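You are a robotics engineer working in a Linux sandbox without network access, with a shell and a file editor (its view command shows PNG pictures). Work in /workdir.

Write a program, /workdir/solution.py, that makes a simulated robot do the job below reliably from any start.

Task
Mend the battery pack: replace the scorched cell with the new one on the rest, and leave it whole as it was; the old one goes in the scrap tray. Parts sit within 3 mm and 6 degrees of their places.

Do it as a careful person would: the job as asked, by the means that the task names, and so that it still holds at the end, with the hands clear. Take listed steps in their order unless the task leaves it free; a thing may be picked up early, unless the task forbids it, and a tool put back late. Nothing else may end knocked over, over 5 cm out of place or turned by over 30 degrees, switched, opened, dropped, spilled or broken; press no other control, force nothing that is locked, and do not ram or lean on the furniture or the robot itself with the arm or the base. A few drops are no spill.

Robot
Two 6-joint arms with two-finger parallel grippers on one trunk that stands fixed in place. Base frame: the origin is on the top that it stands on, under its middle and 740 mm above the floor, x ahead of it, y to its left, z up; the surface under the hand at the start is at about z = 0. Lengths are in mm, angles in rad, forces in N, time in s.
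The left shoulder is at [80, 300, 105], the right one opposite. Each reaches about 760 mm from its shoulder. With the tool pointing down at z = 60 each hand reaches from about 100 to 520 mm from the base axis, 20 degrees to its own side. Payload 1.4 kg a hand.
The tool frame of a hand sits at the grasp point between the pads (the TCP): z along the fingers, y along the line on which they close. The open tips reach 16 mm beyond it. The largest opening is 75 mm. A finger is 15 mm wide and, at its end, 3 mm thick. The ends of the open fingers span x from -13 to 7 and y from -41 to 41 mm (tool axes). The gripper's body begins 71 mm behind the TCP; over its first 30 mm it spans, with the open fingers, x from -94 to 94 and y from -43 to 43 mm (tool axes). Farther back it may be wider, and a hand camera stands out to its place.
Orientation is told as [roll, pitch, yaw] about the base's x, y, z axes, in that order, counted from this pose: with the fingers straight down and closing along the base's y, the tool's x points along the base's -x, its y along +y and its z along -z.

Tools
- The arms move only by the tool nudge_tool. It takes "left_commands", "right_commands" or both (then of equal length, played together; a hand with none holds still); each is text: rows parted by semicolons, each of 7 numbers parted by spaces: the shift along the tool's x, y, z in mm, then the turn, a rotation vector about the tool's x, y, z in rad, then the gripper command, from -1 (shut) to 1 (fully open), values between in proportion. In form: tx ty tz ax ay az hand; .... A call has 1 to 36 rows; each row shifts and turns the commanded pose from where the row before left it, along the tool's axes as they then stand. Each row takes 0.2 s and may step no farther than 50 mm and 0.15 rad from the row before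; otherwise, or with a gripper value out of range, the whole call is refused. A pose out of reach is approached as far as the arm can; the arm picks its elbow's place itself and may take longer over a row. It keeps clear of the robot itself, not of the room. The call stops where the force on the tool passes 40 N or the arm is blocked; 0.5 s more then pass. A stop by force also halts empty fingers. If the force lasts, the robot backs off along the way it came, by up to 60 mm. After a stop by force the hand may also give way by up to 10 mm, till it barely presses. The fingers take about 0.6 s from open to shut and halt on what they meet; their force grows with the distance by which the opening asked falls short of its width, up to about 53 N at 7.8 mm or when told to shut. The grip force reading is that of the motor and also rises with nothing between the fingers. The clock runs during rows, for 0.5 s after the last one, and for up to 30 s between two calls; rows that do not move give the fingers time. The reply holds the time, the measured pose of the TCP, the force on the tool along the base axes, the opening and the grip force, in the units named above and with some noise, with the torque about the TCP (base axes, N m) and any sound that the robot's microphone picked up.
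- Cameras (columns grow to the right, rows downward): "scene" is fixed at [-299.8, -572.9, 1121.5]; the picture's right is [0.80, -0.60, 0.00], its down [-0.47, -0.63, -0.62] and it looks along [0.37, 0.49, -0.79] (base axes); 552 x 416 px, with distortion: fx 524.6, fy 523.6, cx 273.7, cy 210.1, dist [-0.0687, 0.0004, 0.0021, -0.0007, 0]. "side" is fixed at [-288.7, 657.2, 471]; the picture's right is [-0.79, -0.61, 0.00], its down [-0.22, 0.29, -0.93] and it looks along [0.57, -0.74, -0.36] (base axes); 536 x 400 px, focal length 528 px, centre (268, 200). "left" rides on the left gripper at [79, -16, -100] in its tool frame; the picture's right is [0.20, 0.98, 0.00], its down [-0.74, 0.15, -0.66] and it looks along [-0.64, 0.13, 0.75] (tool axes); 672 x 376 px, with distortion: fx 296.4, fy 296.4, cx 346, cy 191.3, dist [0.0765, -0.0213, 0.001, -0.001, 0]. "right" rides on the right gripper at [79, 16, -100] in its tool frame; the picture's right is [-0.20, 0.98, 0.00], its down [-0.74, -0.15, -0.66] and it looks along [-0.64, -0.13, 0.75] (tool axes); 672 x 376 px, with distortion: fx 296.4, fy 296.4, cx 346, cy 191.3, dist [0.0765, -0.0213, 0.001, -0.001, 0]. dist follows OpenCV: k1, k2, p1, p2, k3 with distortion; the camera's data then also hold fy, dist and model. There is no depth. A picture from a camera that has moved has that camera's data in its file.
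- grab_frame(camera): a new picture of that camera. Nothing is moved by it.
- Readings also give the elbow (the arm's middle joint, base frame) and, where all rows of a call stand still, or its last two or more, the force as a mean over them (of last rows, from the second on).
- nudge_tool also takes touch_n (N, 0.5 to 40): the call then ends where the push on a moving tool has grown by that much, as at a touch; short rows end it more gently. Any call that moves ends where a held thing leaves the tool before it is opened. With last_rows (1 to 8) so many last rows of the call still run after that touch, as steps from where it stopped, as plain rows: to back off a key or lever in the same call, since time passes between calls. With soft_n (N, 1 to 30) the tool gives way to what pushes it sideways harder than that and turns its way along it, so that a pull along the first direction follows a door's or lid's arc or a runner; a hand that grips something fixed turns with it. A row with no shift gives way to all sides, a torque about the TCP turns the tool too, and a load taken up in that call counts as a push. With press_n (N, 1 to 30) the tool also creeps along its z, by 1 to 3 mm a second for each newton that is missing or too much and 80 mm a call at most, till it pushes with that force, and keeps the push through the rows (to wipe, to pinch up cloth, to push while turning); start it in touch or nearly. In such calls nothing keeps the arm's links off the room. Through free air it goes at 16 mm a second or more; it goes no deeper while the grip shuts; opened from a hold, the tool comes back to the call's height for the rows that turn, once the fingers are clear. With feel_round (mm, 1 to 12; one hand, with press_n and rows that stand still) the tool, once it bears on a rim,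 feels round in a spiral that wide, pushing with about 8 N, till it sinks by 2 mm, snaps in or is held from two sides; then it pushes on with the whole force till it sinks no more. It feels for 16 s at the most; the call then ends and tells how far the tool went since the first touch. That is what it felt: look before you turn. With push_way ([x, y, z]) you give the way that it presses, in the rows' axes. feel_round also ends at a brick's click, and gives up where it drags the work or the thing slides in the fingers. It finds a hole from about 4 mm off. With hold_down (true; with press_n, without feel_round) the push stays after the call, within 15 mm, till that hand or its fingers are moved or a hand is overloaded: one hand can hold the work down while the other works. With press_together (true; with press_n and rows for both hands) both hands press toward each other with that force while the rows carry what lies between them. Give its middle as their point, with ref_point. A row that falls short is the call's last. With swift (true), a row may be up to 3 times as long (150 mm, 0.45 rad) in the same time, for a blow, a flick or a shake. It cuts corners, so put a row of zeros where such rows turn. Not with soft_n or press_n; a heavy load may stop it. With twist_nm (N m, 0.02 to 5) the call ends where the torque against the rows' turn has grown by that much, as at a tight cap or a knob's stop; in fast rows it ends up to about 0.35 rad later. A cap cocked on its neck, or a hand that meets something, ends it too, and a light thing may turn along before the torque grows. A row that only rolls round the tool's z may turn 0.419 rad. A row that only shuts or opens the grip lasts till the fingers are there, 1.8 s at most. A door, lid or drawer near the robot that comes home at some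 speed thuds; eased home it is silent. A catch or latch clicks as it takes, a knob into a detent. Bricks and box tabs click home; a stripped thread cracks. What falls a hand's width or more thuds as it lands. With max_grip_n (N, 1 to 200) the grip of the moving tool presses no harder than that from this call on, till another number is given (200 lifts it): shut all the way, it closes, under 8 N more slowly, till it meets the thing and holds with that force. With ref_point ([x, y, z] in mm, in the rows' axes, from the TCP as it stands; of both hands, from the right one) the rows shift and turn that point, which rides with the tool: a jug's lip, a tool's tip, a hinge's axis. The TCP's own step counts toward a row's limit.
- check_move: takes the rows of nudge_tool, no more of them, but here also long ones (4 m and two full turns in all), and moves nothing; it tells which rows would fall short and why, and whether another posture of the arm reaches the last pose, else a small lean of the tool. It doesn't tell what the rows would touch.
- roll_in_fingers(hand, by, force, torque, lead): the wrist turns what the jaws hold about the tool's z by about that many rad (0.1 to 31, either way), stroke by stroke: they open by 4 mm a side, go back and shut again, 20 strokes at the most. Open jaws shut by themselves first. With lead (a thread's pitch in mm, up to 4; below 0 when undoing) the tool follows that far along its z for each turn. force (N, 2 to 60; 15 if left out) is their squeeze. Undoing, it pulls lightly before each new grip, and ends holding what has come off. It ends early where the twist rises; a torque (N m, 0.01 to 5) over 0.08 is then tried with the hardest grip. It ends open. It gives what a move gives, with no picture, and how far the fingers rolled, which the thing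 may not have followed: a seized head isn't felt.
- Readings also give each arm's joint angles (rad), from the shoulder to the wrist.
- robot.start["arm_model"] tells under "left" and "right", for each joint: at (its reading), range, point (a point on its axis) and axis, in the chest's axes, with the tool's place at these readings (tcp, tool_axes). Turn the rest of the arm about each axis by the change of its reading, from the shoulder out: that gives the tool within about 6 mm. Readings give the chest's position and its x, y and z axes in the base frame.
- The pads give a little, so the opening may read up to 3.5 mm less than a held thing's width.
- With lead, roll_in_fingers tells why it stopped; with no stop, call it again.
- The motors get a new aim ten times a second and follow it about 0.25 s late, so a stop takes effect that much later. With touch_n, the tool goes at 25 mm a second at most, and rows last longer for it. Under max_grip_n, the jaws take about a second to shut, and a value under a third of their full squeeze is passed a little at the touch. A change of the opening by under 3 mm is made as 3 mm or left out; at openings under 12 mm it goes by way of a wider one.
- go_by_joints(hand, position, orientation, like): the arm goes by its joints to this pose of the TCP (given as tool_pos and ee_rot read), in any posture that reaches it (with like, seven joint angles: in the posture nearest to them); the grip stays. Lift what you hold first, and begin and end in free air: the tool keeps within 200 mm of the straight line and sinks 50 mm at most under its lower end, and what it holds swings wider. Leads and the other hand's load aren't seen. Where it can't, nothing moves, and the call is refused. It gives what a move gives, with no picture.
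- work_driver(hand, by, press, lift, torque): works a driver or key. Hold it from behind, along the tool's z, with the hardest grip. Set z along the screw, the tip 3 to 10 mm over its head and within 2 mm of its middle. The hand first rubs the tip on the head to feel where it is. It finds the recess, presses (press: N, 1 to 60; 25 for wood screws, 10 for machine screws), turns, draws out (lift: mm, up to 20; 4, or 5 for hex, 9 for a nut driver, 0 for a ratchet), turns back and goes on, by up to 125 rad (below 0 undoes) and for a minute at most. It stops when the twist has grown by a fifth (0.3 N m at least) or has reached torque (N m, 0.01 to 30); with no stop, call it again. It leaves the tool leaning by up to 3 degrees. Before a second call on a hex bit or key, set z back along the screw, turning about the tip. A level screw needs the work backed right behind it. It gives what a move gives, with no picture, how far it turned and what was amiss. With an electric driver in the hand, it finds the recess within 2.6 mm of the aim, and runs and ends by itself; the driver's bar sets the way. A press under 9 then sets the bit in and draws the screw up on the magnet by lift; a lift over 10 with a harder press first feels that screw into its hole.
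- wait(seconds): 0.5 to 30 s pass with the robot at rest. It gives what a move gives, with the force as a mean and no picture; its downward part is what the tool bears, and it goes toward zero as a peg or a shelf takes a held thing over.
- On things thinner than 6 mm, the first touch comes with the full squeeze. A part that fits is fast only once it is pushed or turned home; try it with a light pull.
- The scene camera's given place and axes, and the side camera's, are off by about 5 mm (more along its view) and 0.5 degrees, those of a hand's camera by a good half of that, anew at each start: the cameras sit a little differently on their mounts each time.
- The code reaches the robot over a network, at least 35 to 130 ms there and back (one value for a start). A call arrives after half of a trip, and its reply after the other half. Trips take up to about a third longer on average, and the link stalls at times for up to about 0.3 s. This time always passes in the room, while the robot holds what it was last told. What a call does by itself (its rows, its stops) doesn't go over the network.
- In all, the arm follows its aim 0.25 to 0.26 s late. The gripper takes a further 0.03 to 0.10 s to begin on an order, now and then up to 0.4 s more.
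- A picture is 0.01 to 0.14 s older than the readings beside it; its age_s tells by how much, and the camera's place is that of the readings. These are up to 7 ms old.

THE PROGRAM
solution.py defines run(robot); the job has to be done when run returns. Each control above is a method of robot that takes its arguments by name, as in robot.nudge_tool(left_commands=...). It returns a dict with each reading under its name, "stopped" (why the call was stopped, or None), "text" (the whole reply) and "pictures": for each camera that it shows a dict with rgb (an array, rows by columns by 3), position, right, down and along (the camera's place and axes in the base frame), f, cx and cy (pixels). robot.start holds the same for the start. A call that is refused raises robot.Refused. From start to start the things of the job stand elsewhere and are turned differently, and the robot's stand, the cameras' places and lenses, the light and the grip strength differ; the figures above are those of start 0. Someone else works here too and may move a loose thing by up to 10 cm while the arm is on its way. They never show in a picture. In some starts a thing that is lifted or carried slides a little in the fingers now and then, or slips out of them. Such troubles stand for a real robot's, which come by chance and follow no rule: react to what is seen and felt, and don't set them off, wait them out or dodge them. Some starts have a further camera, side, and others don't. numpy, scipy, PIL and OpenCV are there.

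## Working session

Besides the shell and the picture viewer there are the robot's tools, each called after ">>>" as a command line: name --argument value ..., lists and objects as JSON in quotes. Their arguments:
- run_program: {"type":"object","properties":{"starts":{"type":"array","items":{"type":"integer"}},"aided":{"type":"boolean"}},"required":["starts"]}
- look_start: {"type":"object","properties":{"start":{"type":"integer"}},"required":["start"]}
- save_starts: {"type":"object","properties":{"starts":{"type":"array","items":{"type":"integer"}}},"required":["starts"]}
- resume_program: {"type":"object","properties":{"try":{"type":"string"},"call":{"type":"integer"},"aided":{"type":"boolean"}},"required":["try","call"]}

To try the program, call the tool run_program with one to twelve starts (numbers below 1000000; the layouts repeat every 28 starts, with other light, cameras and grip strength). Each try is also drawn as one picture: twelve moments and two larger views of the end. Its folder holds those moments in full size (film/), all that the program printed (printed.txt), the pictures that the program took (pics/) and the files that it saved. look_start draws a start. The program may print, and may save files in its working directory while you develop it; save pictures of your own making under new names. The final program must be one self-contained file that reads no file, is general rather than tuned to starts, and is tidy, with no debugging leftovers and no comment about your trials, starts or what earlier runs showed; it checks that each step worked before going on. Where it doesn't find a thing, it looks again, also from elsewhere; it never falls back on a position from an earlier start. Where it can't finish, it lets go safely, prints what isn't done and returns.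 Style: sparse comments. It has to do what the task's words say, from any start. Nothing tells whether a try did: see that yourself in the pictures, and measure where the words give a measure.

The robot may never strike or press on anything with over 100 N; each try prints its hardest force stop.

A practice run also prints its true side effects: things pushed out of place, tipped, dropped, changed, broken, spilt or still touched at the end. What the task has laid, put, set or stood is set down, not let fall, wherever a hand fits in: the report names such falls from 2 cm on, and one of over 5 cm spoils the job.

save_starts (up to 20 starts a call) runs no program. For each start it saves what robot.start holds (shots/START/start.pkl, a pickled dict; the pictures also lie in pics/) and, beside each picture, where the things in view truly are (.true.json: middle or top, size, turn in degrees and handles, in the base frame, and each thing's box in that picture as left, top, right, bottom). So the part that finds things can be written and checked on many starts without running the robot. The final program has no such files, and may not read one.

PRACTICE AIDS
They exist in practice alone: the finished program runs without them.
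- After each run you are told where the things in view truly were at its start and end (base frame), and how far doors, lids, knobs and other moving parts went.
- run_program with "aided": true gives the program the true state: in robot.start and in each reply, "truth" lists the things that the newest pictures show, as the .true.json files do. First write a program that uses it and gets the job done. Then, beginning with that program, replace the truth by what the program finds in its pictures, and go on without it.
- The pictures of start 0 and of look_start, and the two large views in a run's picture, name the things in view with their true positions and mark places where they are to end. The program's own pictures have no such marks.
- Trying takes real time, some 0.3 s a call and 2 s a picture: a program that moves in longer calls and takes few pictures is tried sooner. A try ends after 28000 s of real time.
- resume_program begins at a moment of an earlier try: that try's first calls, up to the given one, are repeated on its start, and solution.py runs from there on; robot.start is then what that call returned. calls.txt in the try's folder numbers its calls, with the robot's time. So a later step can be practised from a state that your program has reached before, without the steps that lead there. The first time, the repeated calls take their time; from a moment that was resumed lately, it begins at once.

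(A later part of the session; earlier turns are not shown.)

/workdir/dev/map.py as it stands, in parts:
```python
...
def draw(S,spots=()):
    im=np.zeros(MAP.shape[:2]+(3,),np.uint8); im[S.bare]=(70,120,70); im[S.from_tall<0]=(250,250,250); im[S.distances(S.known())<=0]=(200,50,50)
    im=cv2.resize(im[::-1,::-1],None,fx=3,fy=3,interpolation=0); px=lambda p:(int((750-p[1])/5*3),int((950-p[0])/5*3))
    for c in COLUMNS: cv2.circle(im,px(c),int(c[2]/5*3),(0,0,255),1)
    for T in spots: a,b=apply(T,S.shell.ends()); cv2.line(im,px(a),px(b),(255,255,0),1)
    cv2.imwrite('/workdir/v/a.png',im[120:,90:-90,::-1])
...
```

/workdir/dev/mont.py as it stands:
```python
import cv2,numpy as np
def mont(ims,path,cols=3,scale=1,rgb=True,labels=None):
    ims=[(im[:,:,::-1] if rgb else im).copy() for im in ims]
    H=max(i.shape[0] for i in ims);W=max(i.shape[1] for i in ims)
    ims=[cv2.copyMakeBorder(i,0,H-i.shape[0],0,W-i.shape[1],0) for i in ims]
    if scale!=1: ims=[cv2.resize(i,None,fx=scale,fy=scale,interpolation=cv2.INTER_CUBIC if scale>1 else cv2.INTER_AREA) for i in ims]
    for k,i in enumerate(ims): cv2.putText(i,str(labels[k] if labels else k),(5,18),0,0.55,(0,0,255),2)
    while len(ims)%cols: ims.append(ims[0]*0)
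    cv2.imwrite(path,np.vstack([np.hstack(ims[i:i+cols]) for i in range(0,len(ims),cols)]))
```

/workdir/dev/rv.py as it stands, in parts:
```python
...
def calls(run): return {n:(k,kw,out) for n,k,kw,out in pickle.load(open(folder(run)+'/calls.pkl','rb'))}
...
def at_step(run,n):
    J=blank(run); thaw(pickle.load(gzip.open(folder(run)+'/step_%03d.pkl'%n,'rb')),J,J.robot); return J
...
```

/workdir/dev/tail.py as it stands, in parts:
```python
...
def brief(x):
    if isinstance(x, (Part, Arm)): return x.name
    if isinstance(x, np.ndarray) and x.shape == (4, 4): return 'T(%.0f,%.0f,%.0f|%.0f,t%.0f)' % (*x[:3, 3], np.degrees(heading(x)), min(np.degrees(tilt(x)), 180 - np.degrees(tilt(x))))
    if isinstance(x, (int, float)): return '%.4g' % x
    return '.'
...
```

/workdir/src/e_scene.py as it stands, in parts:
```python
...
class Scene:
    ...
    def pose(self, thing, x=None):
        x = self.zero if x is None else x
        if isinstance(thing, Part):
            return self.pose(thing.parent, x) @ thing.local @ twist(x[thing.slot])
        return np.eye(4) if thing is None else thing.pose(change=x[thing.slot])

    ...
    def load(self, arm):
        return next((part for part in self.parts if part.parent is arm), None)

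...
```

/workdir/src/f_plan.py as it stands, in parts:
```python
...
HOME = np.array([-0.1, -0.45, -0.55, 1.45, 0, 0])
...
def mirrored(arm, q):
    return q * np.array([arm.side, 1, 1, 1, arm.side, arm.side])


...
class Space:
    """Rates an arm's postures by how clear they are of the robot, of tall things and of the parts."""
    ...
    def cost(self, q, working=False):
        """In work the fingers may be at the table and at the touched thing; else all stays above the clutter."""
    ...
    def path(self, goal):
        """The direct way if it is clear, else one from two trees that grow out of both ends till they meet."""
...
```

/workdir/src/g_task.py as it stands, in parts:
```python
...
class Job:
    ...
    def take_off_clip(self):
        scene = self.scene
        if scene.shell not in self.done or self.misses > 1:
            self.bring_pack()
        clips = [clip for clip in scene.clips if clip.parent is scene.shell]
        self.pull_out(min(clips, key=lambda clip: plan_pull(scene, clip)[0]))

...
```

```bash
cd /workdir && cat src/f_plan.py; cat dev/tail.py; cat dev/rv.py; cat dev/n.sh dev/s.sh
```

```text
# ---------------------------------------------------------------- planning

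HOME = np.array([-0.1, -0.45, -0.55, 1.45, 0, 0])
FOLDED = np.array([0, -0.5, 0.2, 1.3, 0, 0])
# The trunk, the shoulders and their feet: x, y, radius and height.
COLUMNS = np.array([(0, 0, 50, 2000), (60, 300, 55, 150), (60, -300, 55, 150), (60, 255, 50, 95), (60, -255, 50, 95)])
RANDOM = np.random.default_rng(0)
TALL, CLUTTER, HOVER = 275, 28, 45
UNFIT, RELAY = 100, 12
FIRM, HARDEST = 27, 35


def mirrored(arm, q):
    return q * np.array([arm.side, 1, 1, 1, arm.side, arm.side])


def tool_at(lean=0.0, spin=0.0, depth=0.0):
    """The tool's pose when its fingertips reach about `depth` below the origin."""
    return shift(z=5 * abs(np.sin(lean))) @ turn(Y, lean) @ turn(Z, spin) @ DOWN @ shift(2, 0, depth - 16)


def tilt(T):
    return np.arccos(np.clip(-T[2, 2], -1, 1))


def backed(T, height):
    """The tool drawn back along its fingers till it is about that much higher."""
    return T @ shift(z=-height / max(-T[2, 2], 0.6))


def cheapest(options):
    return min(options, key=lambda option: option[0], default=(np.inf,))


def apart(first, second):
    """The smallest gap between two arms' spheres; the first may be a stack of postures."""
    gaps = norm(first[..., None, :3] - second[:, None, :, :3]) - first[..., None, 3] - second[:, None, :, 3]
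    return gaps.min((-1, -2, -3)) - 5


def from_columns(spheres):
    beside = norm(spheres[..., None, :2] - COLUMNS[:, :2]) - COLUMNS[:, 2]
    return (np.maximum(beside, spheres[..., 2:3] - COLUMNS[:, 3]) - spheres[..., 3:]).min()


def crowding(gaps):
    gaps = np.asarray(gaps)
    return np.exp(-gaps.clip(0) / 12) + (gaps < 0) * (UNFIT - gaps)


class Space:
    """Rates an arm's postures by how clear they are of the robot, of tall things and of the parts."""

    def __init__(self, scene, arm, width, touched=None, alone=False, without=None):
        self.scene, self.arm, self.width = scene, arm, width
        self.other = None if alone else arm.other.spheres()
        solids = [(part, solid) for part in scene.known() for solid in part.solids
                  if without not in (part, scene.root(part)) and not scene.carrier(part)]
        self.frames = np.array([inverse(scene.pose(p) @ shift(*s.middle)) for p, s in solids]).reshape(-1, 4, 4)
        self.halves = np.array([solid.half for _, solid in solids]).reshape(-1, 1, 3)
        self.touched = [touched is not None and touched in (part, part.parent) for part, _ in solids]

    def cost(self, q, working=False):
        """In work the fingers may be at the table and at the touched thing; else all stays above the clutter."""
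        if q is None or joint_room(q) < 0:
            return 10 * UNFIT
        whole, load = self.arm.spheres(q, self.width), self.scene.load(self.arm)
        if load and not working:
            points = apply(self.arm.pose(q) @ load.local, np.vstack([solid.points[::5] for solid in load.solids]))
            whole = np.hstack([whole[:, :-3], [np.c_[points, 0 * points[:, 0]]] * 2, whole[:, -3:]])
        centres, heights, radii = whole[0, :-3, :3], whole[0, :-3, 2], whole[0, :-3, 3]
        local = centres @ self.frames[:, :3, :3].transpose(0, 2, 1) + self.frames[:, None, :3, 3]
        to_parts = norm((abs(local) - self.halves).clip(0)) - radii
        to_floor = heights - radii - (0 if working else CLUTTER)
        if working:
            to_parts[self.touched, :len(FINGER) * 2] += 30
            to_floor[[0, 1, len(FINGER), len(FINGER) + 1]] += 30
        # Tall things mostly slope away, so coming over their foot is only discouraged.
        level = on_map(self.scene.from_tall, centres)
        above = np.minimum(heights - TALL, level + 200)
        upright, sloped = (np.maximum(gap, above) - radii for gap in (level, 0.94 * level + 0.3 * heights))
        gaps = [to_parts.min(initial=UNFIT), to_floor.min(), from_columns(whole[:, :-3]), sloped.min(),
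                150 * joint_room(q)]
        if self.other is not None:
            gaps.append(apart(whole, self.other))
        at_wall = np.interp((on_map(self.scene.from_wall, centres) - radii).min(), (0, 16, 30), (12, 5, 0))
        return crowding(gaps).sum() + np.logaddexp(0, -upright.min() / 15) + at_wall

    def work(self, T, force=0, exits=(backed, raised)):
        """The cost of reaching T, pushing upward there with that force, and leaving by the exits."""
        q = self.arm.joints(T)
        cost = self.cost(q, True) + 2 * tilt(T) ** 2
        for arm, failed in self.scene.failed:
            cost += 3 * (arm is self.arm) * np.exp(-norm(offset(failed, T) / np.repeat([60, 0.25], 3)))
        if force and cost < UNFIT:
            allowed = np.clip(force, -HARDEST, HARDEST)
            aim, share = self.arm.pushing(q, allowed)
            gap = from_columns(self.arm.spheres(aim, self.width)[1, :-3])
            cost += min((force - share * allowed) ** 2 / 14, 20) + np.logaddexp(0, -gap / 4)
        for leave in exits:
            if cost < UNFIT / 2:
                cost += 0.5 * self.cost(self.arm.joints(leave(T, HOVER)))
        return cost if cost < UNFIT / 2 else np.inf

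    def swept(self, T, recoil=0):
        """The room that the arm takes at T, on its way there, and when a pull of that force comes free."""
        postures = [self.arm.joints(pose) for pose in (T, backed(T, HOVER))]
        if recoil:
            postures += [self.arm.pushing(postures[0], recoil)[0], self.arm.joints(raised(T, HOVER))]
        return np.hstack([self.arm.spheres(q, self.width) for q in postures])

    def leg(self, start, end, arch):
        """Joint waypoints that keep the tool's height even, but for an arch."""
        first, last = self.arm.pose(start)[:3, 3], self.arm.pose(end)[:3, 3]
        length = max(norm(last - first), 150 * abs(end - start).max())
        path = []
        for t in np.linspace(0, 1, int(length / 25) + 2)[1:-1]:
            q = start + (end - start) * t
            T = self.arm.pose(q)
            height = first[2] + (last[2] - first[2]) * t + min(arch, length / 5) * np.sin(np.pi * t) ** 0.5
            level = self.arm.joints(raised(T, height - T[2, 3]))
            path.append(q if level is None else level)
        return path + [end]

    def path(self, goal):
        """The direct way if it is clear, else one from two trees that grow out of both ends till they meet."""
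        start = np.clip(self.arm.q, LOWER, UPPER)
        ends, limit = [(q, self.cost(q)) for q in (start, goal)], 1.2
        if ends[1][1] > max(UNFIT, ends[0][1]):
            raise Setback('there is no room for the %s arm' % self.arm.name)

        def clear(q):
            return self.cost(q) < max([limit] + [cost + 0.4 for end, cost in ends if abs(q - end).max() < 0.35])

        def run(a, b, arch=0):
            return list(itertools.takewhile(clear, self.leg(a, b, arch)))

        def direct(a, b):
            legs = (run(a, b, arch) for arch in (15 if self.scene.load(self.arm) else 40, 0))
            return next((leg for leg in legs if leg and leg[-1] is b), None)

        route, trees = direct(start, goal), ([[start]], [[goal]])
        if route:
            return route
        for limit in np.geomspace(1.2, 3, 400):
            target = np.array([start, goal, FOLDED]).T @ RANDOM.dirichlet([0.4, 0.4, 0.15])
            target = np.clip(target + RANDOM.normal(0, RANDOM.uniform(0.05, 0.4), 6), LOWER, UPPER)
            met = []
            for tree in trees:
                branch = min(tree, key=lambda branch: norm(branch[-1] - target))
                leg = run(branch[-1], target)
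                tree += [branch + leg[:n + 1] for n in range(len(leg))]
                met += [tree[-1]] if leg and leg[-1] is target else []
            if len(met) == 2:
                stops, route = met[0] + met[1][-2::-1], [start]
                while len(stops) > 1:
                    legs = ((n, direct(stops[0], stops[n])) for n in range(len(stops) - 1, 1, -2))
                    n, leg = next((found for found in legs if found[1]), (1, stops[1:2]))
                    stops, route = stops[n:], route + leg
                return route[1:]
        raise Setback('the %s arm has no clear way' % self.arm.name)


def room_for(scene, part):
    """The map of distances to anything but bare table and the part itself."""
    own = scene.family(part)
    others = [other for other in scene.known() if other not in own]
    return np.minimum(distance_to(~scene.bare & (scene.distances(own) > 15)) + 15, scene.distances(others))


def free_spots(scene, part, near, stiffness=0.7):
    """Poses at which the part can lie on bare table, clear of things and of the robot, those near a pose first."""
    room = room_for(scene, part)
    half = abs(part.hull).max(0)
    grid = MAP[MAP[:, 0, 0] > 90][::4, ::4].reshape(-1, 3)
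    options, costs = [], norm(grid - near[:3, 3]) / 150
    if part is not scene.shell:
        costs += (200 - norm(grid[:, None, :2] - COLUMNS[:, :2]).min(1)).clip(0) / 40
    for angle in np.arange(-np.pi, np.pi, np.pi / 8):
        T = part.resting(turn(Z, heading(near @ part.handle) + angle) @ inverse(part.handle))
        axis = apply(T, np.linspace(-half, half, 11) * [1, 0, 0])
        gaps = on_map(room, grid[:, None] + axis).min(1) - half[1]
        totals = costs + stiffness * abs(angle) + (60 - gaps).clip(0) / 12
        options += [(cost, shift(*spot) @ T) for cost, spot in zip(totals[gaps > 25], grid[gaps > 25])]
    return sorted(options, key=lambda option: option[0])


def varied(part, spots, gap, count):
    """The first spots that differ from each other by the gap."""
    chosen, ends = [], np.full((1, 2, 3), np.inf)
    for cost, spot in spots[:4000]:
        placed = apply(spot, part.ends())
        if len(chosen) < count and norm(ends - placed).max(1).min() > gap:
            chosen.append((cost, spot))
            ends = np.vstack([ends, [placed]])
    return chosen


def grasps(part):
    """Tool poses in the part's frame, each with the pose that the part then has in the hand."""
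    free = part.round and part.parent is None
    for lean, spin in itertools.product(np.linspace(-0.7, 0.7, 11), (0, np.pi)):
        level = part.handle @ tool_at(lean, spin, part.depth)
        for roll in (0, -0.3, 0.3) if free else (0,):
            yield turn(X, roll) @ level, inverse(level)
        if free:
            yield turn(Z, np.pi / 2) @ level, inverse(turn(Z, np.pi / 2) @ level)


def far_grasps(cell):
    """Grasps off the middle and more from the side, which reach a little farther."""
    for lean, spin, x in itertools.product(np.linspace(-0.7, 0.7, 11), (0, np.pi), (-14, 0, 14)):
        level = shift(x) @ tool_at(lean, spin, cell.depth - 1)
        for roll in np.linspace(-0.48, 0.48, 7):
            yield turn(X, roll) @ level, inverse(level)


def opening_for(part, grasp):
    narrow = part.round and (part.parent or abs(grasp[2, 1]) > 0.1)
    return min(part.width(grasp) + (13 if narrow else 22), 75)


def plan_place(scene, arm, part, local, base, seats):
    """The best of the seats in `base` for a part that lies so in the hand."""
    space = Space(scene, arm, part.width(inverse(local)) + 10, scene.shell, alone=True, without=part)
    if base is scene.shell and (abs(local[1, 1]) < 0.95 or local[2, 2] > -0.7):
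        seats = ()
    force = -FIRM if base is scene.shell and part is not scene.lid else 0
    return cheapest((cost + space.work(scene.pose(base) @ seat @ inverse(local), force), seat) for cost, seat in seats)


def plan_pick(scene, part, pose, onward, choices=grasps):
    """The best arm and grasp for the part at that pose, counting the cost of going on with it."""
    # Something unseen may lie against a cell: where its sides could not be had, its ends are tried in turn.
    tries = [abs(pose[:3, 0] @ T[:3, 1]) < 0.7 for _, T in scene.failed if norm((T - pose)[:3, 3]) < 40]
    options, by_ends = [], -2 * RELAY if part.round and 2 * sum(tries) > len(tries) else 3
    for arm in scene.arms:
        space = Space(scene, arm, 0, scene.shell, alone=True, without=part)
        for grasp, local in choices(part):
            space.width = opening_for(part, grasp)
            cost = space.work(pose @ grasp) + 4 * abs(grasp[2, 1]) + by_ends * abs(local[1, 0])
            if cost < UNFIT:
                options.append((cost + onward(arm, local), arm, grasp, local))
    return cheapest(options)


def grips_along(part, places):
    """Holds on a seated part, each as the part, the tool's pose in its frame and the opening on the way."""
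    return [(part, shift(x) @ grasp, opening_for(part, grasp)) for x in places for grasp, _ in grasps(part)]


def presses_on(part, places):
    """Holds with the shut fingertips level across the top of a seated part."""
    top = part.hull[:, 2].max()
    return [(part, shift(x, 0, top) @ turn(Z, spin) @ turn(X, roll) @ tool_at(), 0) for x in places
            for roll in np.linspace(-0.5, 0.5, 7) for spin in (-1.9, -1.57, -1.2, 1.2, 1.57, 1.9)]


def holds_near(scene, seat):
    """Ways to hold the pack down against a pull at the seat, each with the push that it takes for each newton."""
    if scene.lid.parent is scene.shell:
        places = np.sign(seat) * np.arange(0, 66, 13)
        holds = grips_along(scene.lid, places) + presses_on(scene.lid, places)
    else:
        holds = [hold for cell in scene.cells
                 for hold in grips_along(cell, (-13, 0, 13)) + presses_on(cell, range(-20, 21, 10))]
    for part, hold, opening in holds:
        place = apply(part.local @ hold, [0, 0, 12])[0]
        leverage = (148 + np.sign(seat - place) * seat) / (148 + np.sign(seat - place) * place)
        if leverage < 2 and (part.local @ hold)[0, 2] * np.sign(seat - place) > -0.1:
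            yield leverage, (part, hold, opening)


def plan_pull(scene, part, onward=lambda arm, local: 0):
    """The arm and grasp that pull a part out of the pack, and how the other hand holds the pack down."""
    options, force = [], FIRM + 5 * scene.tight
    for puller in scene.arms:
        space, pulls, swept = Space(scene, puller, 0, scene.shell, alone=True), [], []
        for grasp, local in grasps(part):
            space.width = opening_for(part, grasp)
            cost = space.work(scene.pose(part) @ grasp, force)
            if cost < UNFIT:
                pulls.append((cost + onward(puller, local), puller, grasp, local))
                swept.append(space.swept(scene.pose(part) @ grasp, 0.85 * force))
        space, swept = Space(scene, puller.other, 0, scene.shell, alone=True), np.array(swept)
        for leverage, hold in holds_near(scene, part.local[0, 3]) if pulls else ():
            held, tool, space.width = hold
            cost = space.work(scene.pose(held) @ tool, 5 - force * leverage, [backed])
            if cost + min(pull[0] for pull in pulls) < min(cheapest(options)[0], UNFIT):
                cost += leverage - 1 + (space.width == 0) * (2 if held.round else 0.5)
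                near = crowding(apart(swept, space.swept(scene.pose(held) @ tool)))
                options = [cheapest(options + [(cost + pull[0] + 2 * n, *pull[1:], hold)
                                               for pull, n in zip(pulls, near)])]
    return cheapest(options)


def plan_bench(scene):
    """Poses of the pack at which both hands can work on it, with their costs; the first is where it lies."""
    pack, room, options = scene.shell, room_for(scene, scene.shell), []
    weights = np.array([0.15 + (clip.parent is pack) for clip in scene.clips])
    weights /= weights.sum()

    def awkward(spot):
        reach = norm(apply(spot, pack.ends() / 4)[:, None, :2] - COLUMNS[1:, :2]).max()
        return max(reach - 430, 0) / 30 + max(190 - spot[0, 3], 0) / 30

    spots = [(cost + awkward(spot), spot) for cost, spot in free_spots(scene, pack, shift(270) @ turn(Z, np.pi / 2), 1)
             if spot[1, 0] > 0.01]
    for _, spot in [(0, pack.local)] + varied(pack, sorted(spots, key=lambda spot: spot[0]), 40, 70):
        cramped, pulls = (67 - on_map(room, apply(spot, np.linspace(*pack.ends(), 11))).min()).clip(0) / 25, []
        for clip in scene.clips:
            promising = cramped + weights.min() * sum(pulls) < cheapest(options)[0] + 2
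            with scene.supposing(pack, None, spot), scene.supposing(clip, pack, clip.seat):
                pulls.append(plan_pull(scene, clip)[0] if promising else np.inf)
        options += [(cramped + weights @ pulls, spot), (cramped + weights @ pulls[::-1], spot @ turn(Z, np.pi))]
        if len(options) > 14 and cheapest(options)[0] < 3 + len(options) / 12:
            break
    least = min(cheapest(options)[0], UNFIT)
    return [(cost - least, spot) for cost, spot in options]


def plan_aside(scene, arm, tool):
    """A tool pose over and beside the given one on the pack, from which the camera sees past the held lid."""
    space, options = Space(scene, arm, arm.width, alone=True), []
    for y in -45, 45, -25, 25:
        aside = shift(0, y, 35) @ tool
        T = scene.pose(scene.shell) @ aside
        hidden = (aside @ arm.mount)[1, 3] * np.sign(y) / 15 + (45 - abs(y)) / 5
        options.append((space.work(T, exits=()) + space.cost(arm.joints(T)) + hidden, aside))
    return cheapest(options)[1]


def plan_view(scene, point, avoid, across):
    """The best arm and posture for a look at a point: not from the places to avoid, and maybe across the pack."""
    options = []
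    for arm in scene.arms:
        space = Space(scene, arm, 0, alone=True)
        for spin, lean, distance in itertools.product(np.arange(12) * np.pi / 6, (-0.3, 0, 0.3, 0.6), (100, 170)):
            T = shift(*point) @ turn(Z, spin) @ tool_at(lean) @ shift(30, 0, -distance)
            eye, q = (T @ arm.mount)[:3, 3], arm.joints(T)
            cost = space.cost(q) + abs(lean) + distance / 200 + sum(3 * np.exp(-norm(eye - e) / 80) for e in avoid)
            if across:
                cost += 6 * max(0.55 - abs(scene.pose(scene.shell)[:3, 1] @ (eye - point)) / norm(eye - point), 0)
            if cost < UNFIT and not scene.load(arm):
                options.append((cost + 0.2 * norm(q - arm.q), arm, q))
    return cheapest(options)




# ======== debug tail
import gzip, pickle, time, copy, glob, traceback, io
RESUME = None
SLIPS = False
class Spy:
    def __init__(s, robot): s.r = robot; s.start = robot.start; s.Refused = robot.Refused; s.n = 0; s.t = 0; s.log = []; s.truth = None
    def __getattr__(s, k):
        if k.startswith('__') or k == 'r': raise AttributeError(k)
        def call(**kw):
            s.n += 1; out = getattr(s.r, k)(**kw); s.t = out.get('t', s.t)
            if out.get('truth'): s.truth = out['truth']
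            if out.get('stopped') or out.get('heard') or 'out of reach' in out['text']: note('  !', k, out.get('stopped'), out.get('heard'), 'REACH' * ('out of reach' in out['text']))
            s.log.append((s.n, k, kw, {a: b for a, b in out.items() if a not in ('pictures',)}))
            if k == 'grab_frame': s.pic = out['pictures'][kw['camera']]
            return out
        return call
NOTES = []
def note(*a): NOTES.append('%3d %5.1f ' % (SPY.n, SPY.t) + ' '.join(str(x) for x in a))
def freeze(job):
    class P(pickle.Pickler):
        def persistent_id(s, o): return 'robot' if isinstance(o, Spy) else ('view' if isinstance(o, View) else None)
        def reducer_override(s, o):
            return (str, ('CLASS' + o.__name__,)) if False else NotImplemented
    def plain(o, memo):
        if id(o) in memo: return ('ref', memo[id(o)])
        if isinstance(o, (Spy, View)): return ('x', type(o).__name__)
        if isinstance(o, (Job, Scene, Arm, Part)):
            memo[id(o)] = k = len(memo); return ('obj', k, type(o).__name__, {a: plain(b, memo) for a, b in vars(o).items() if a not in ('solids', 'hull', 'rests', 'marks', 'play', 'blur', 'depth', 'handle')})
        if isinstance(o, (list, set, tuple)): return (type(o).__name__, [plain(x, memo) for x in o])
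        if isinstance(o, dict): return ('dict', [(plain(a, memo), plain(b, memo)) for a, b in o.items()])
        return ('v', copy.deepcopy(o))
    return plain(job, {})
def thaw(data, job, robot):
    objs = {}; arms = iter(job.arms); sc = job.scene
    def which(name, d):
        if name == 'Job': return job
        if name == 'Scene': return sc
        if name == 'Arm': return job.arms[d['name'][1] == 'right']
        return next(p for p in sc.parts if p.slot == d['slot'][1])
    def un(t):
        if t[0] == 'ref': return objs[t[1]]
        if t[0] == 'x': return robot if t[1] == 'Spy' else 'view'
        if t[0] == 'obj':
            objs[t[1]] = o = which(t[2], t[3])
            for a, b in t[3].items(): setattr(o, a, un(b))
            return o
        if t[0] in ('list', 'set', 'tuple'): return {'list': list, 'set': set, 'tuple': tuple}[t[0]](un(x) for x in t[1])
        if t[0] == 'dict': return {un(a): un(b) for a, b in t[1]}
        return t[1]
    return un(data)
def overlay(S, v, sc=1.3):
    im = cv2.resize((255 * np.clip(v.rgb / 255., 0, 1) ** 0.7).astype(np.uint8), None, fx=sc, fy=sc, interpolation=cv2.INTER_CUBIC)
    o, p, n, sd = S.edges(v, S.known(), S.zero)
    if len(o):
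        pl, s = v.crossings(project(p), n, sd, 4); ok = ((abs(pl) < 1.3) & (s > .2)).any(1)
        for u, k in zip(project(p), ok): cv2.circle(im, tuple(np.round(((u + .5) * sc - .5) * 8).astype(int)), 7, (0, 0, 255) if k else (255, 0, 255), -1, cv2.LINE_AA, 3)
    return im
def vs_truth(S, truth=None, only=None):
    out = []; truth = [t for t in truth or SPY.truth or [] if 'centre' in t]
    for p, name in [(S.lid, 'battery lid'), (S.clips[0], 'lid clip'), (S.clips[1], 'lid clip'), (S.old, 'scorched cell'), (S.new, 'cell'), (S.cells[0], 'cell')]:
        ts = [t for t in truth if t['name'] == name]
        if p in S.known() and ts and (only is None or p in only):
            T = S.pose(p); t = min(ts, key=lambda t: norm(T[:3, 3] - t['centre']))
            out.append('%s(%.0f,%.0f,%.0f|%.0f)' % (p.name[:3], *(T[:3, 3] - t['centre']), (np.degrees(heading(T)) - t['yaw'] + 90) % 180 - 90))
    return ' '.join(out)
def brief(x):
    if isinstance(x, (Part, Arm)): return x.name
    if isinstance(x, np.ndarray) and x.shape == (4, 4): return 'T(%.0f,%.0f,%.0f|%.0f,t%.0f)' % (*x[:3, 3], np.degrees(heading(x)), min(np.degrees(tilt(x)), 180 - np.degrees(tilt(x))))
    if isinstance(x, (int, float)): return '%.4g' % x
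    return '.'
def traced(cls, name, after=None):
    f = getattr(cls, name)
    def g(s, *a, **k):
        if not after: note(name, *map(brief, a))
        out = f(s, *a, **k)
        if after: after(s, out, *a)
        return out
    setattr(cls, name, g)
def instrument():
    for n in 'survey find inspect hover descend close_on release pick hold_down pull_out lay_down park lower press_in recover withdraw check_new_cell retrieve stand_up check_tray'.split():
        if hasattr(Job, n): traced(Job, n)
    traced(Job, 'misfit', lambda s, out, *a: note('  misfit', out.ravel().round(1)))
    traced(Arm, 'settle', lambda s, out, goal, *a: note('  settle', out, (s.pose() - goal)[:3, 3].round(1), np.degrees(offset(goal, s.pose())[3:]).round(1)))
    traced(Arm, 'push', lambda s, out, f, *a: note('  push', s.name[0], round(f), s.pose()[:3, 3].round(1), 'F', np.round(SPY.log[-1][3][s.name + '_force']), 'other z %.1f' % s.other.pose()[2, 3], np.round(SPY.log[-1][3][s.other.name + '_force'])))
    traced(Arm, 'grip', lambda s, out, o: note('  grip', s.name[0], round(o), s.width))
    look, step, accept = Job.look, Job.next_step, Scene.accept
    Q = []
    def acc(s, view, fitted, P):
        if not any(isinstance(k, Arm) for k in fitted[2]): Q.append('%s %.2f' % ('+'.join(k.name[:4] for k in s.parts if k in fitted[2]), fitted[2].get(None, 0)))
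        return accept(s, view, fitted, P)
    def look2(s, arm, wanted=(), pictures=None):
        n = SPY.n + (pictures is None)
        pictures = pictures or s.robot.grab_frame(camera=arm.name)['pictures']
        pickle.dump((freeze(s), arm.name, pictures[arm.name], SPY.truth), gzip.open('look_%03d.pkl' % n, 'wb', 1))
        S = s.scene; Q.clear(); root = S.root(wanted[0]) if wanted else S.shell; rel = lambda: inverse(arm.pose()) @ S.pose(root) if root.local is not None else np.eye(4)
        before = rel(); t = time.process_time(); v = look(s, arm, wanted, pictures); d = offset(before, rel())
        note('  look', arm.name[0], root.name, 'OK' if root.seen is v else 'MISS', d[:3].round(1), np.degrees(d[3:]).round(1), '; '.join(Q), '%.1fs' % (time.process_time() - t), vs_truth(S, None, [S.load(arm), root] + [S.lid if S.lid.parent is S.shell else S.cells[0]] * (root is S.shell)))
        if S.known():
            im = overlay(S, v); cv2.putText(im, '%d %s %s' % (n, root.name, 'OK' if root.seen is v else 'MISS'), (8, 22), 0, .7, (255, 255, 0), 2); cv2.imwrite('ov_%03d.jpg' % n, im[..., ::-1])
        return v
    def step2(s):
        out = step(s); note('STEP', out and out[0]); pickle.dump(freeze(s), gzip.open('step_%03d.pkl' % SPY.n, 'wb', 1)); return out
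    Job.look, Job.next_step, Scene.accept = look2, step2, acc
    init = Setback.__init__
    Setback.__init__ = lambda s, *a: (note('SETBACK', *a), init(s, *a))[1]
def work(self):
    setbacks = 0
    while (step := self.next_step()) and self.misses < 10 and setbacks < 40:
        self.attempt(*step); setbacks += self.misses > 0
    self.finish(); print('Not done: %s' % step[0] if step else 'The pack is mended.')
Job.work = work
def slip_hook():
    take, seen = Job.take, set()
    def take2(s, arm, part, local):
        take(s, arm, part, local); key = (id(part), s.scene.new in s.done)
        if key not in seen and part is not s.scene.shell:
            seen.add(key); note('LET FALL', part.name)
            if s.scene.pose(part)[2, 3] < 30: arm.line(raised(arm.pose(), 25), 12, free=False)
            arm.opening = min(arm.width + 14, 75); arm.send([], still=3); arm.opening = 0; arm.send([], still=4)
    Job.take = take2
def run(robot):
    global SPY
    if SLIPS: slip_hook()
    np.set_printoptions(precision=2, suppress=True, linewidth=200)
    SPY = Spy(robot); instrument()
    try:
        if RESUME:
            folder, SPY.n = RESUME; SPY.start = pickle.load(open('/workdir/runs/%s/start.pkl' % folder, 'rb'))
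            job = Job(SPY); thaw(pickle.load(gzip.open('/workdir/runs/%s/step_%03d.pkl' % RESUME, 'rb')), job, SPY)
            pickle.dump(SPY.start, open('start.pkl', 'wb')); job.work()
        else:
            pickle.dump(robot.start, open('start.pkl', 'wb')); Job(SPY).run()
    except Exception:
        print(traceback.format_exc()[-900:])
    finally:
        open('notes.txt', 'w').write('\n'.join(NOTES) + '\n'); pickle.dump(SPY.log, open('calls.pkl', 'wb'))
# helpers to look into a run
import sys,glob,pickle,os,time
sys.path.insert(0,'/workdir/dev')
for f in sorted(glob.glob('/workdir/src/[a-g]_*.py')): exec(compile(open(f).read(),f,'exec'))
exec(open('/workdir/dev/tail.py').read())
from mont import mont
np.set_printoptions(precision=2,suppress=True,linewidth=200)
def folder(run): return sorted(glob.glob('/workdir/runs/%s*'%run),key=len)[0]
def calls(run): return {n:(k,kw,out) for n,k,kw,out in pickle.load(open(folder(run)+'/calls.pkl','rb'))}
class Fake:
    class Refused(Exception): pass
    def __init__(s,st): s.start=st
def blank(run): R=Fake(pickle.load(open(folder(run)+'/start.pkl','rb'))); return Job(R)
def at_look(run,n):
    J=blank(run); st,name,pic,tr=pickle.load(gzip.open(folder(run)+'/look_%03d.pkl'%n,'rb')); thaw(st,J,J.robot); a=J.arms[name=='right']
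    return J,J.scene,View(pic,a),tr
def at_step(run,n):
    J=blank(run); thaw(pickle.load(gzip.open(folder(run)+'/step_%03d.pkl'%n,'rb')),J,J.robot); return J
def ovs(run,ns,cols=2,sc=1): mont([cv2.imread(folder(run)+'/ov_%03d.jpg'%n)[...,::-1] for n in ns],'/workdir/v/a.png',cols,sc)
if __name__=='__main__' and len(sys.argv)>2: ns=eval(sys.argv[2]); ovs(sys.argv[1],ns,2 if len(ns)<=6 else 3,1 if len(ns)<=6 else .7)
def extra(o): return [l[:330] for l in o['text'].split('\n') if not l.startswith(('left_','right_','chest','t:'))]
def replay(run):
    """aim (as the rows add up from the last known pose) and reading per call"""
    C=calls(run); J=blank(run)
    for n,(k,kw,o) in C.items():
        if k=='nudge_tool' or k=='go_by_joints': yield n,k,kw,o,J.arms[('right_commands' in kw) or kw.get('hand')=='right']
def truth_at(run,n,words=('cell','clip','batt','tray')):
    tr=pickle.load(gzip.open(folder(run)+'/look_%03d.pkl'%n,'rb'))[3] or []
    return [(t['name'],t['centre'],t.get('yaw'),t.get('tilt')) for t in tr if 'centre' in t and any(w in t['name'] for w in words)]
#!/bin/bash
# n.sh RUNFOLDER FROM TO
awk -v a=$2 -v b=$3 '$1>=a && $1<=b' /workdir/runs/$1/notes.txt | grep -v " descend\| find \| STEP\| hover" | sed 's/  */ /g; s/\[ /[/g; s/ [0-9.]*s $//' | cut -c1-${4:-150}
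#!/bin/bash
# s.sh RUN : setbacks per start
for d in /workdir/runs/$1_start*; do echo "== $(basename $d) $(grep -c . $d/notes.txt)"; grep "STEP\|SETBACK" $d/notes.txt | awk '/STEP/{s=$0; next} {sub(/.*STEP /,"",s); print "   " $0 "  [" s "]"}' | sed 's/  */ /g; s/SETBACK //' | head -${2:-8}; grep -h " pop\| snap" $d/notes.txt | awk '{print $1}' | while read n; do grep "^ *$n .* push" $d/notes.txt | awk '{printf "%s ", $5}'; done; echo; done
```

```bash
cd /workdir && cat runs/059_start4025/notes.txt | cut -c1-200 | head -50; cat dev/map.py; cat dev/walls.py; ls runs/059_start4025 | head -40
```

```text
  0   0.0 survey . .
  0   0.0   look l pack OK [  14.1 -227.9  137.8] [   7.5 -178.6    2.5] lid+clip 0.98 0.6s 
  0   0.0   look r pack MISS [0. 0. 0.] [0. 0. 0.]  0.3s 
  6  16.5   look l pack OK [-22.   -3.9  -1.3] [-2.1  1.2  0. ] lid+clip 0.72 0.3s lid(0,1,0|-1)
  8  20.9   look l pack OK [-3.7  3.4 -4.1] [ 0.6  1.1 -0.5] lid+clip+clip 0.55 0.2s lid(5,4,0|-0)
 10  27.9   look l pack OK [ 0.5 -1.9  0.7] [-0.2  0.  -0.1] lid+clip 0.55 0.2s lid(5,4,1|-0)
 12  31.7   look l pack OK [-0.1  1.  -0.3] [-0.2  0.   0.1] conn+lid+clip+clip 0.60 0.2s lid(3,3,1|-1)
 15  45.4   look r pack MISS [0. 0. 0.] [0. 0. 0.]  0.7s lid(3,3,1|-1)
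 17  50.0   look r pack MISS [0. 0. 0.] [0. 0. 0.]  0.7s lid(3,3,1|-1)
 19  57.5   look r pack OK [17.5  8.9 17.8] [ 0.6 -3.2  1. ] lid+clip 0.73 0.2s lid(3,4,1|-1)
 21  61.2   look r pack MISS [-3.4  0.7 -1.6] [-0.   0.3  0.2]  0.3s lid(3,4,1|-1)
 22  67.3 STEP take off a clip
 22  67.3 find pack
 22  67.3 SETBACK the left arm has no clear way
 22  67.3 recover
 22  67.3 withdraw
 22  67.3 STEP take off a clip
 22  67.3 find pack
 22  67.3 SETBACK the left arm has no clear way
 22  67.3 recover
 22  67.3 withdraw
 22  67.3 STEP take off a clip
 22  67.3 find pack
 22  67.3 SETBACK the left arm has no clear way
 22  67.3 recover
 22  67.3 withdraw
 22  67.3 STEP take off a clip
 22  67.3 find pack
 22  67.3 SETBACK the left arm has no clear way
 22  67.3 recover
 22  67.3 withdraw
 22  67.3 STEP take off a clip
 22  67.3 find pack
 22  67.3 SETBACK the left arm has no clear way
 22  67.3 recover
 22  67.3 withdraw
 22  67.3 STEP take off a clip
 22  67.3 find pack
 22  67.3 SETBACK the left arm has no clear way
 22  67.3 recover
 22  67.3 withdraw
 22  67.3 STEP take off a clip
 22  67.3 find pack
 22  67.3 SETBACK the left arm has no clear way
 22  67.3 recover
 22  67.3 withdraw
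 22  67.3 STEP take off a clip
 22  67.3 find pack
 22  67.3 SETBACK the left arm has no clear way
 22  67.3 recover
exec(open('/workdir/dev/rv.py').read().replace("__main__","x"))
def draw(S,spots=()):
    im=np.zeros(MAP.shape[:2]+(3,),np.uint8); im[S.bare]=(70,120,70); im[S.from_tall<0]=(250,250,250); im[S.distances(S.known())<=0]=(200,50,50)
    im=cv2.resize(im[::-1,::-1],None,fx=3,fy=3,interpolation=0); px=lambda p:(int((750-p[1])/5*3),int((950-p[0])/5*3))
    for c in COLUMNS: cv2.circle(im,px(c),int(c[2]/5*3),(0,0,255),1)
    for T in spots: a,b=apply(T,S.shell.ends()); cv2.line(im,px(a),px(b),(255,255,0),1)
    cv2.imwrite('/workdir/v/a.png',im[120:,90:-90,::-1])
def able(S,part):
    c,*r=plan_pull(S,part)
    if c>UNFIT: return 'NONE'
    a,g,l,(held,h,o)=r; seat=part.local[0,3]; place=apply(held.local@h,[0,0,12])[0]; s=np.sign(seat-place); lev=(148+s*seat)/(148+s*place)
    p=35*a.pushing(a.joints(S.pose(part)@g),35)[1]; hh=35*a.other.pushing(a.other.joints(S.pose(held)@h),-35)[1]
    return '%s p%.0f h%.0f/%.2f=%.0f%s(%.1f)'%(a.name[0],p,hh,lev,min(p-2,(hh+3)/lev),'g' if o else 'p',c)
exec(open('/workdir/dev/rv.py').read().replace("__main__","x"))
def states():
    out={}
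    for d in sorted(glob.glob('/workdir/runs/0[2345]*/notes.txt')):
        run=d.split('/')[-2]; st=sorted(glob.glob(os.path.dirname(d)+'/step_*.pkl'))
        if st and int(st[0][-7:-4])<30 and int(st[0][-7:-4])>15: out[int(run.split('start')[1])%28]=(run,int(st[0][-7:-4]))
    return out
if __name__=='__main__':
    ims=[]
    for k,(run,n) in sorted(states().items()):
        try: S=at_step(run,n).scene
        except Exception as e: print(k,run,e); continue
        hull=np.zeros(MAP.shape[:2],np.uint8); cv2.fillConvexPoly(hull,cv2.convexHull(cv2.findNonZero(np.uint8(S.ever_bare))),1)
        im=np.zeros(MAP.shape[:2]+(3,),np.uint8); im[S.ever_bare]=(70,120,70); im[S.from_tall<0]=(250,250,250); im[(S.from_tall<0)&(hull==0)]=(90,90,255); im[S.distances(S.known())<=0]=(200,50,50)
        im=im[::-1,::-1].copy()
        for c in COLUMNS: cv2.circle(im,(int((750-c[1])/5),int((950-c[0])/5)),int(c[2]/5),(255,255,0),1)
        cv2.putText(im,str(k),(4,215),0,.6,(255,0,255),2); ims.append(im)
    mont(ims,'/workdir/v/a.png',6,1); print(len(ims))
calls.pkl
calls.txt
film
film.png
look_000.pkl
look_006.pkl
look_008.pkl
look_010.pkl
look_012.pkl
look_015.pkl
look_017.pkl
look_019.pkl
look_021.pkl
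notes.txt
ov_000.jpg
ov_006.jpg
ov_008.jpg
ov_010.jpg
ov_012.jpg
ov_015.jpg
ov_017.jpg
ov_019.jpg
ov_021.jpg
pics
printed.txt
solution.py
start.pkl
step_022.pkl
```

```bash
cd /workdir && dev/s.sh 059 12; python3 - <<'E'
import pickle,glob
for f in sorted(glob.glob('/workdir/runs/059_start*/calls.pkl')):
    L=pickle.load(open(f,'rb'))
    print(f.split('/')[-2], len(L), [n for n,k,kw,o in L if 'leant' in o['text']])
E
```

```text
== 059_start4005 328
 164 380.5 the right hand was held up [lay the scorched cell in the tray]
19 19 -21 -21 
== 059_start4007 324
19 16 -28 -21 
== 059_start4009 362
 95 226.9 the clip sits too tight [take off a clip]
 190 436.7 the right hand was held up [take out the scorched cell]
 204 464.4 the pack is not where it was [take out the scorched cell]
 222 508.8 the scorched cell has moved [take out the scorched cell]
 243 547.3 the pack is not where it was [take out the scorched cell]
 258 584.0 the pack is not where it was [take out the scorched cell]
 273 617.1 the pack is not where it was [take out the scorched cell]
 291 660.2 the scorched cell has moved [take out the scorched cell]
 311 700.1 the fingers missed the scorched cell [take out the scorched cell]
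 329 742.6 the fingers missed the scorched cell [take out the scorched cell]
 346 778.1 the scorched cell has moved [take out the scorched cell]
16 23 
== 059_start4011 322
 264 513.9 a clip did not snap home [put on a clip]
23 19 -28 -21 
== 059_start4013 288
19 19 -28 -28 
== 059_start4017 289
23 16 -28 -21 
== 059_start4018 311
16 16 -21 -21 
== 059_start4023 287
16 16 -21 -21 
== 059_start4025 62
 22 67.3 the left arm has no clear way [take off a clip]
 22 67.3 the left arm has no clear way [take off a clip]
 22 67.3 the left arm has no clear way [take off a clip]
 22 67.3 the left arm has no clear way [take off a clip]
 22 67.3 the left arm has no clear way [take off a clip]
 22 67.3 the left arm has no clear way [take off a clip]
 22 67.3 the left arm has no clear way [take off a clip]
 22 67.3 the left arm has no clear way [take off a clip]
 22 67.3 the left arm has no clear way [take off a clip]
 22 67.3 the left arm has no clear way [take off a clip]

== 059_start4041 285
16 16 -21 -21 
== 059_start4053 344
 195 429.9 the new cell is not where it was [put in the new cell]
23 19 -28 -28 
== 059_start4081 458
 288 566.6 a clip did not snap home [put on a clip]
 353 668.2 the right arm came too near the rest of the robot [put on a clip]
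 400 726.7 the right arm came too near the rest of the robot [put on a clip]
 401 728.2 a clip did not snap home [put on a clip]
 461 831.1 a clip did not snap home [put on a clip]
19 19 -21 -3 -21 
059_start4005 319 []
059_start4007 319 []
059_start4009 351 []
059_start4011 335 []
059_start4013 296 []
059_start4017 278 []
059_start4018 304 []
059_start4023 283 []
059_start4025 22 []
059_start4041 297 []
059_start4053 359 []
059_start4081 505 []
```

```bash
cd /workdir && cat > dev/q1.py <<'E'
exec(open('/workdir/dev/map.py').read())
J=at_step('059_start4025',22); S=J.scene
draw(S)
im=cv2.imread('/workdir/v/a.png')
w=cv2.resize(np.uint8(S.from_wall==0)[::-1,::-1],None,fx=3,fy=3,interpolation=0)[120:,90:-90]
im[w>0]=im[w>0]//2+np.array([120,0,0],np.uint8)
cv2.imwrite('/workdir/v/a.png',im)
print(brief(S.pose(S.shell)), S.shell.seen)
for a in J.arms:
    sp=Space(S,a,0); print(a.name,a.q,sp.cost(a.q), sp.cost(mirrored(a,HOME)))
import traceback
try: J.take_off_clip()
except Exception: traceback.print_exc()
E
python3 dev/q1.py
```

```text
T(376,67,0|-7,t0) None
left [-0.12 -0.46 -0.57  1.46  0.02 -0.  ] 12.746208252466902 12.697722430758251
right [ 0.08 -0.46 -0.55  1.47  0.01 -0.  ] 0.6681476623084148 0.5705770036970724Traceback (most recent call last):
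  File "/workdir/dev/q1.py", line 12, in <module>
    try: J.take_off_clip()
         ~~~~~~~~~~~~~~~^^
  File "/workdir/src/g_task.py", line 392, in take_off_clip
    self.bring_pack()
    ~~~~~~~~~~~~~~~^^
  File "/workdir/src/g_task.py", line 383, in bring_pack
    self.find(pack)
    ~~~~~~~~~^^^^^^
  File "/workdir/src/g_task.py", line 67, in find
    self.look(self.view_of(point, eyes), [part])
              ~~~~~~~~~~~~^^^^^^^^^^^^^
  File "/workdir/src/g_task.py", line 57, in view_of
    self.travel(arm, q)
    ~~~~~~~~~~~^^^^^^^^
  File "/workdir/src/g_task.py", line 102, in travel
    arm.follow(Space(self.scene, arm, max(arm.width, arm.opening)).path(q), 25 if self.scene.load(arm) else 38)
               ~~~~~~~~~~~~~~~~~~~~~~~~~~~~~~~~~~~~~~~~~~~~~~~~~~~~~~~~^^^
  File "/workdir/src/f_plan.py", line 161, in path
    raise Setback('the %s arm has no clear way' % self.arm.name)
Setback: the left arm has no clear way
```

View /workdir/v/a.png

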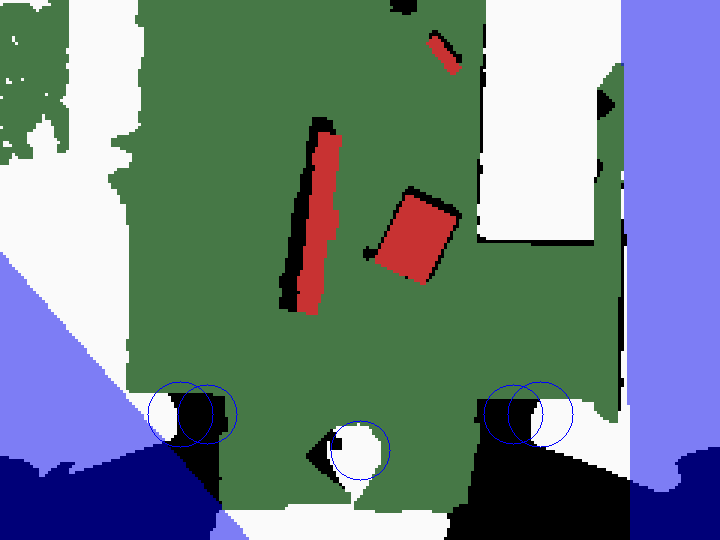

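```bash
cd /workdir && dev/n.sh 059_start4009 150 225 170; ls runs/059_start4009/film; python3 - <<'E'
import sys; sys.path.insert(0,'/workdir/dev')
import cv2,glob
from mont import mont
fs=sorted(glob.glob('/workdir/runs/059_start4025/film/*'))
print(fs)
ims=[cv2.imread(fs[0])[...,::-1]]+[cv2.imread('/workdir/runs/059_start4025/ov_%03d.jpg'%n)[...,::-1] for n in (6,8,0)]
mont([cv2.resize(i,(672,400)) for i in ims],'/workdir/v/a.png',2,1)
E
```

```text
151 361.5 look r clip OK [1.4 -1. -0.4] [-0.1 -0.2 0.7] lid 0.70; scra 0.97; clip 0.87 0.2s cli(-15,-0,-0|1)
151 361.5 pick lid . .
152 367.4 close_on left lid T(0,0,15|180,t8) 56
154 374.2 look l pack OK [-0.2 2.1 0.2] [0.1 0.1 0. ] conn+lid 0.88; scra 1.00; new 0.97 0.2s lid(-18,1,0|1)
156 376.9 look l pack OK [-0. 0.3 0.1] [0. 0. 0.] conn+lid 0.89; new 0.90 0.2s lid(-18,1,0|1)
156 376.9 settle True [-0.2 0.8 0.6] [-0.2 -0.6 -0.2]
158 380.1 settle True [-0.2 -0.5 0.2] [0.2 0. -0. ]
159 381.8 grip l 0 33.1
160 383.8 park lid
160 383.8 lay_down left . T(215,430,10|90,t0)
162 387.8 look l lid OK [0.3 0.4 -0.1] [-0. -0. -0.3] lid 0.80 0.2s lid(-18,2,1|1)
163 390.2 settle True [1.5 0. -1.1] [-0.1 0.5 0. ]
164 392.1 release left . T(215,429,10|90,t0) .
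165 393.9 grip l 47 47.1
167 395.9 look l lid OK [-0.6 0.9 1. ] [0. -0.3 0.1] lid 0.84 0.2s lid(-18,2,1|1)
167 395.9 inspect
169 399.5 look l pack OK [1.6 -1.3 -0.3] [-0. 0. 0.] pack+conn+cell 0.70; new 0.95; lid 0.94
171 403.9 look l pack OK [-1.5 0.3 -0. ] [0. 0.1 -0. ] pack+conn+cell 0.70; scra 1.00; new 0.89
171 403.9 pull_out scorched cell scrap tray .
171 403.9 hold_down left cell T(-7,-4,23|-71,t29) 0
173 409.2 look l pack OK [0.2 0.6 -0.5] [0.1 -0.1 -0.1] pack+conn+cell+cell+scor 0.83; lid 1.00 0.3s cel(-17,-135,0|1)
175 412.1 look l pack OK [-1.5 -0.1 0.5] [-0. 0.2 -0.1] pack+conn+cell+cell+scor 0.83; lid 1.00 0.3s cel(-16,2,0|1)
176 413.6 settle True [0.3 -0.3 0.4] [0.2 0.1 0.1]
178 417.2 push l -35 [304.1 217.5 27.8] F [1. -1. 28.] other z 425.3 [-0. 1. 1.]
178 417.2 close_on right scorched cell T(7,-0,12|-0,t24) 30.8
180 422.6 look r pack OK [-0.5 3.7 -0.2] [0.3 0.3 -0. ] pack+conn+cell+cell+scor 0.80; scra 0.58; new 0.94; lid 0.70 0.3s cel(-15,3,0|1)
182 425.4 look r pack OK [0.1 0.7 0.3] [0. 0.1 0.1] pack+conn+cell+cell+scor 0.74; scra 0.93; new 0.72; lid 0.77 0.3s cel(-15,3,0|1)
184 427.9 settle True [-0.5 -0.2 -1. ] [-0.6 -0.1 0. ]
185 429.7 settle True [-0. 0.9 3. ] [0. -0.5 0.1]
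186 431.3 grip r 0 16.6
187 432.5 push r 8 [314.7 133.6 30. ] F [-1. -2. -7.] other z 27.4 [1. 0. 32.]
188 433.7 push r 12 [315. 133.8 30.9] F [-1. -1. -8.] other z 27.4 [0. 1. 30.]
189 434.9 push r 16 [315.5 135.1 34.6] F [-2. -4. -10.] other z 27.4 [0. -0. 31.]
190 436.7 ! nudge_tool stopped in row 3 (right hand): the arm was blocked; the commanded pose is now the measured one None 
190 436.7 SETBACK the right hand was held up
190 436.7 recover
190 436.7 withdraw
192 440.3 grip r 31 30.6
194 441.9 pull_out scorched cell scrap tray .
195 447.2 hold_down right cell T(-14,-5,23|-111,t29) 0
197 453.2 look r pack OK [-1.6 -1.3 1.4] [-0.5 -0.2 0.2] pack+conn+cell+cell+scor 0.78; scra 0.77 0.3s cel(-16,1,0|1)
199 455.5 look r pack OK [0.3 0.5 -0.7] [0.1 0.1 0. ] pack+conn+cell+scor 0.73; scra 0.60 0.3s cel(-16,1,0|1)
200 457.0 settle True [0.5 -0. 0.9] [-0. -0. 0.1]
202 460.6 push r -35 [306.1 77.7 29.4] F [0. 0. 19.] other z 421.1 [0. 1. 2.]
202 460.6 close_on left scorched cell T(-8,0,12|180,t32) 30.8
204 464.4 look l pack MISS [0.3 -1.8 -0.1] [-0.3 -0.2 -0.1] scra 0.94; clip 0.73 0.9s cel(-15,1,0|1)
204 464.4 SETBACK the pack is not where it was
204 464.4 recover
204 464.4 withdraw
206 469.6 pull_out scorched cell scrap tray .
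209 477.6 look l pack OK [2.3 1.2 0.1] [-0.1 -0.2 -0.5] pack+conn+cell+cell+cell 0.80; scra 1.00 0.3s cel(-18,2,0|0)
210 485.0 hold_down right cell T(-14,-5,23|-111,t29) 0
212 490.4 look r pack OK [-1. -1.8 -0.6] [0. 0.3 0.1] pack+conn+cell+cell+scor 0.71; scra 0.56; new 1.00 0.3s cel(-17,2,1|1)
214 492.9 look r pack OK [-0. -0.4 0.4] [-0.1 0. 0.1] pack+conn+cell+scor 0.72; scra 0.58 0.2s cel(-16,2,1|1)
216 495.3 settle True [-0.4 -0.2 -0.8] [-0.3 0.5 -0. ]
218 498.9 push r -35 [305.3 77.4 30.8] F [-1. -1. 18.] other z 417.4 [-1. -2. 3.]
218 498.9 close_on left scorched cell T(-3,-0,14|-0,t24) 30.8
220 506.2 look l pack OK [1.2 0.6 0.1] [0.1 -0.1 0.3] pack+conn+cell+cell+cell+scor 0.64; scra 1.00 0.2s cel(-16,2,1|1)
222 508.8 look l pack OK [138.2 -0.3 -0.1] [-0.2 -0. -0.4] pack+cell 0.88; scra 1.00 0.7s cel(-17,3,0|0)
222 508.8 SETBACK the scorched cell has moved
222 508.8 recover
222 508.8 withdraw
225 515.3 pull_out scorched cell scrap tray .
00_0s.png
01_38s.png
02_103s.png
03_126s.png
04_159s.png
05_209s.png
06_291s.png
07_367s.png
08_455s.png
09_542s.png
10_675s.png
11_797s.png
['/workdir/runs/059_start4025/film/00_0s.png', '/workdir/runs/059_start4025/film/01_6s.png', '/workdir/runs/059_start4025/film/02_6s.png', '/workdir/runs/059_start4025/film/03_17s.png', '/workdir/runs/059_start4025/film/04_28s.png', '/workdir/runs/059_start4025/film/05_38s.png', '/workdir/runs/059_start4025/film/06_38s.png', '/workdir/runs/059_start4025/film/07_45s.png', '/workdir/runs/059_start4025/film/08_57s.png', '/workdir/runs/059_start4025/film/09_67s.png', '/workdir/runs/059_start4025/film/10_67s.png', '/workdir/runs/059_start4025/film/11_67s.png']
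```

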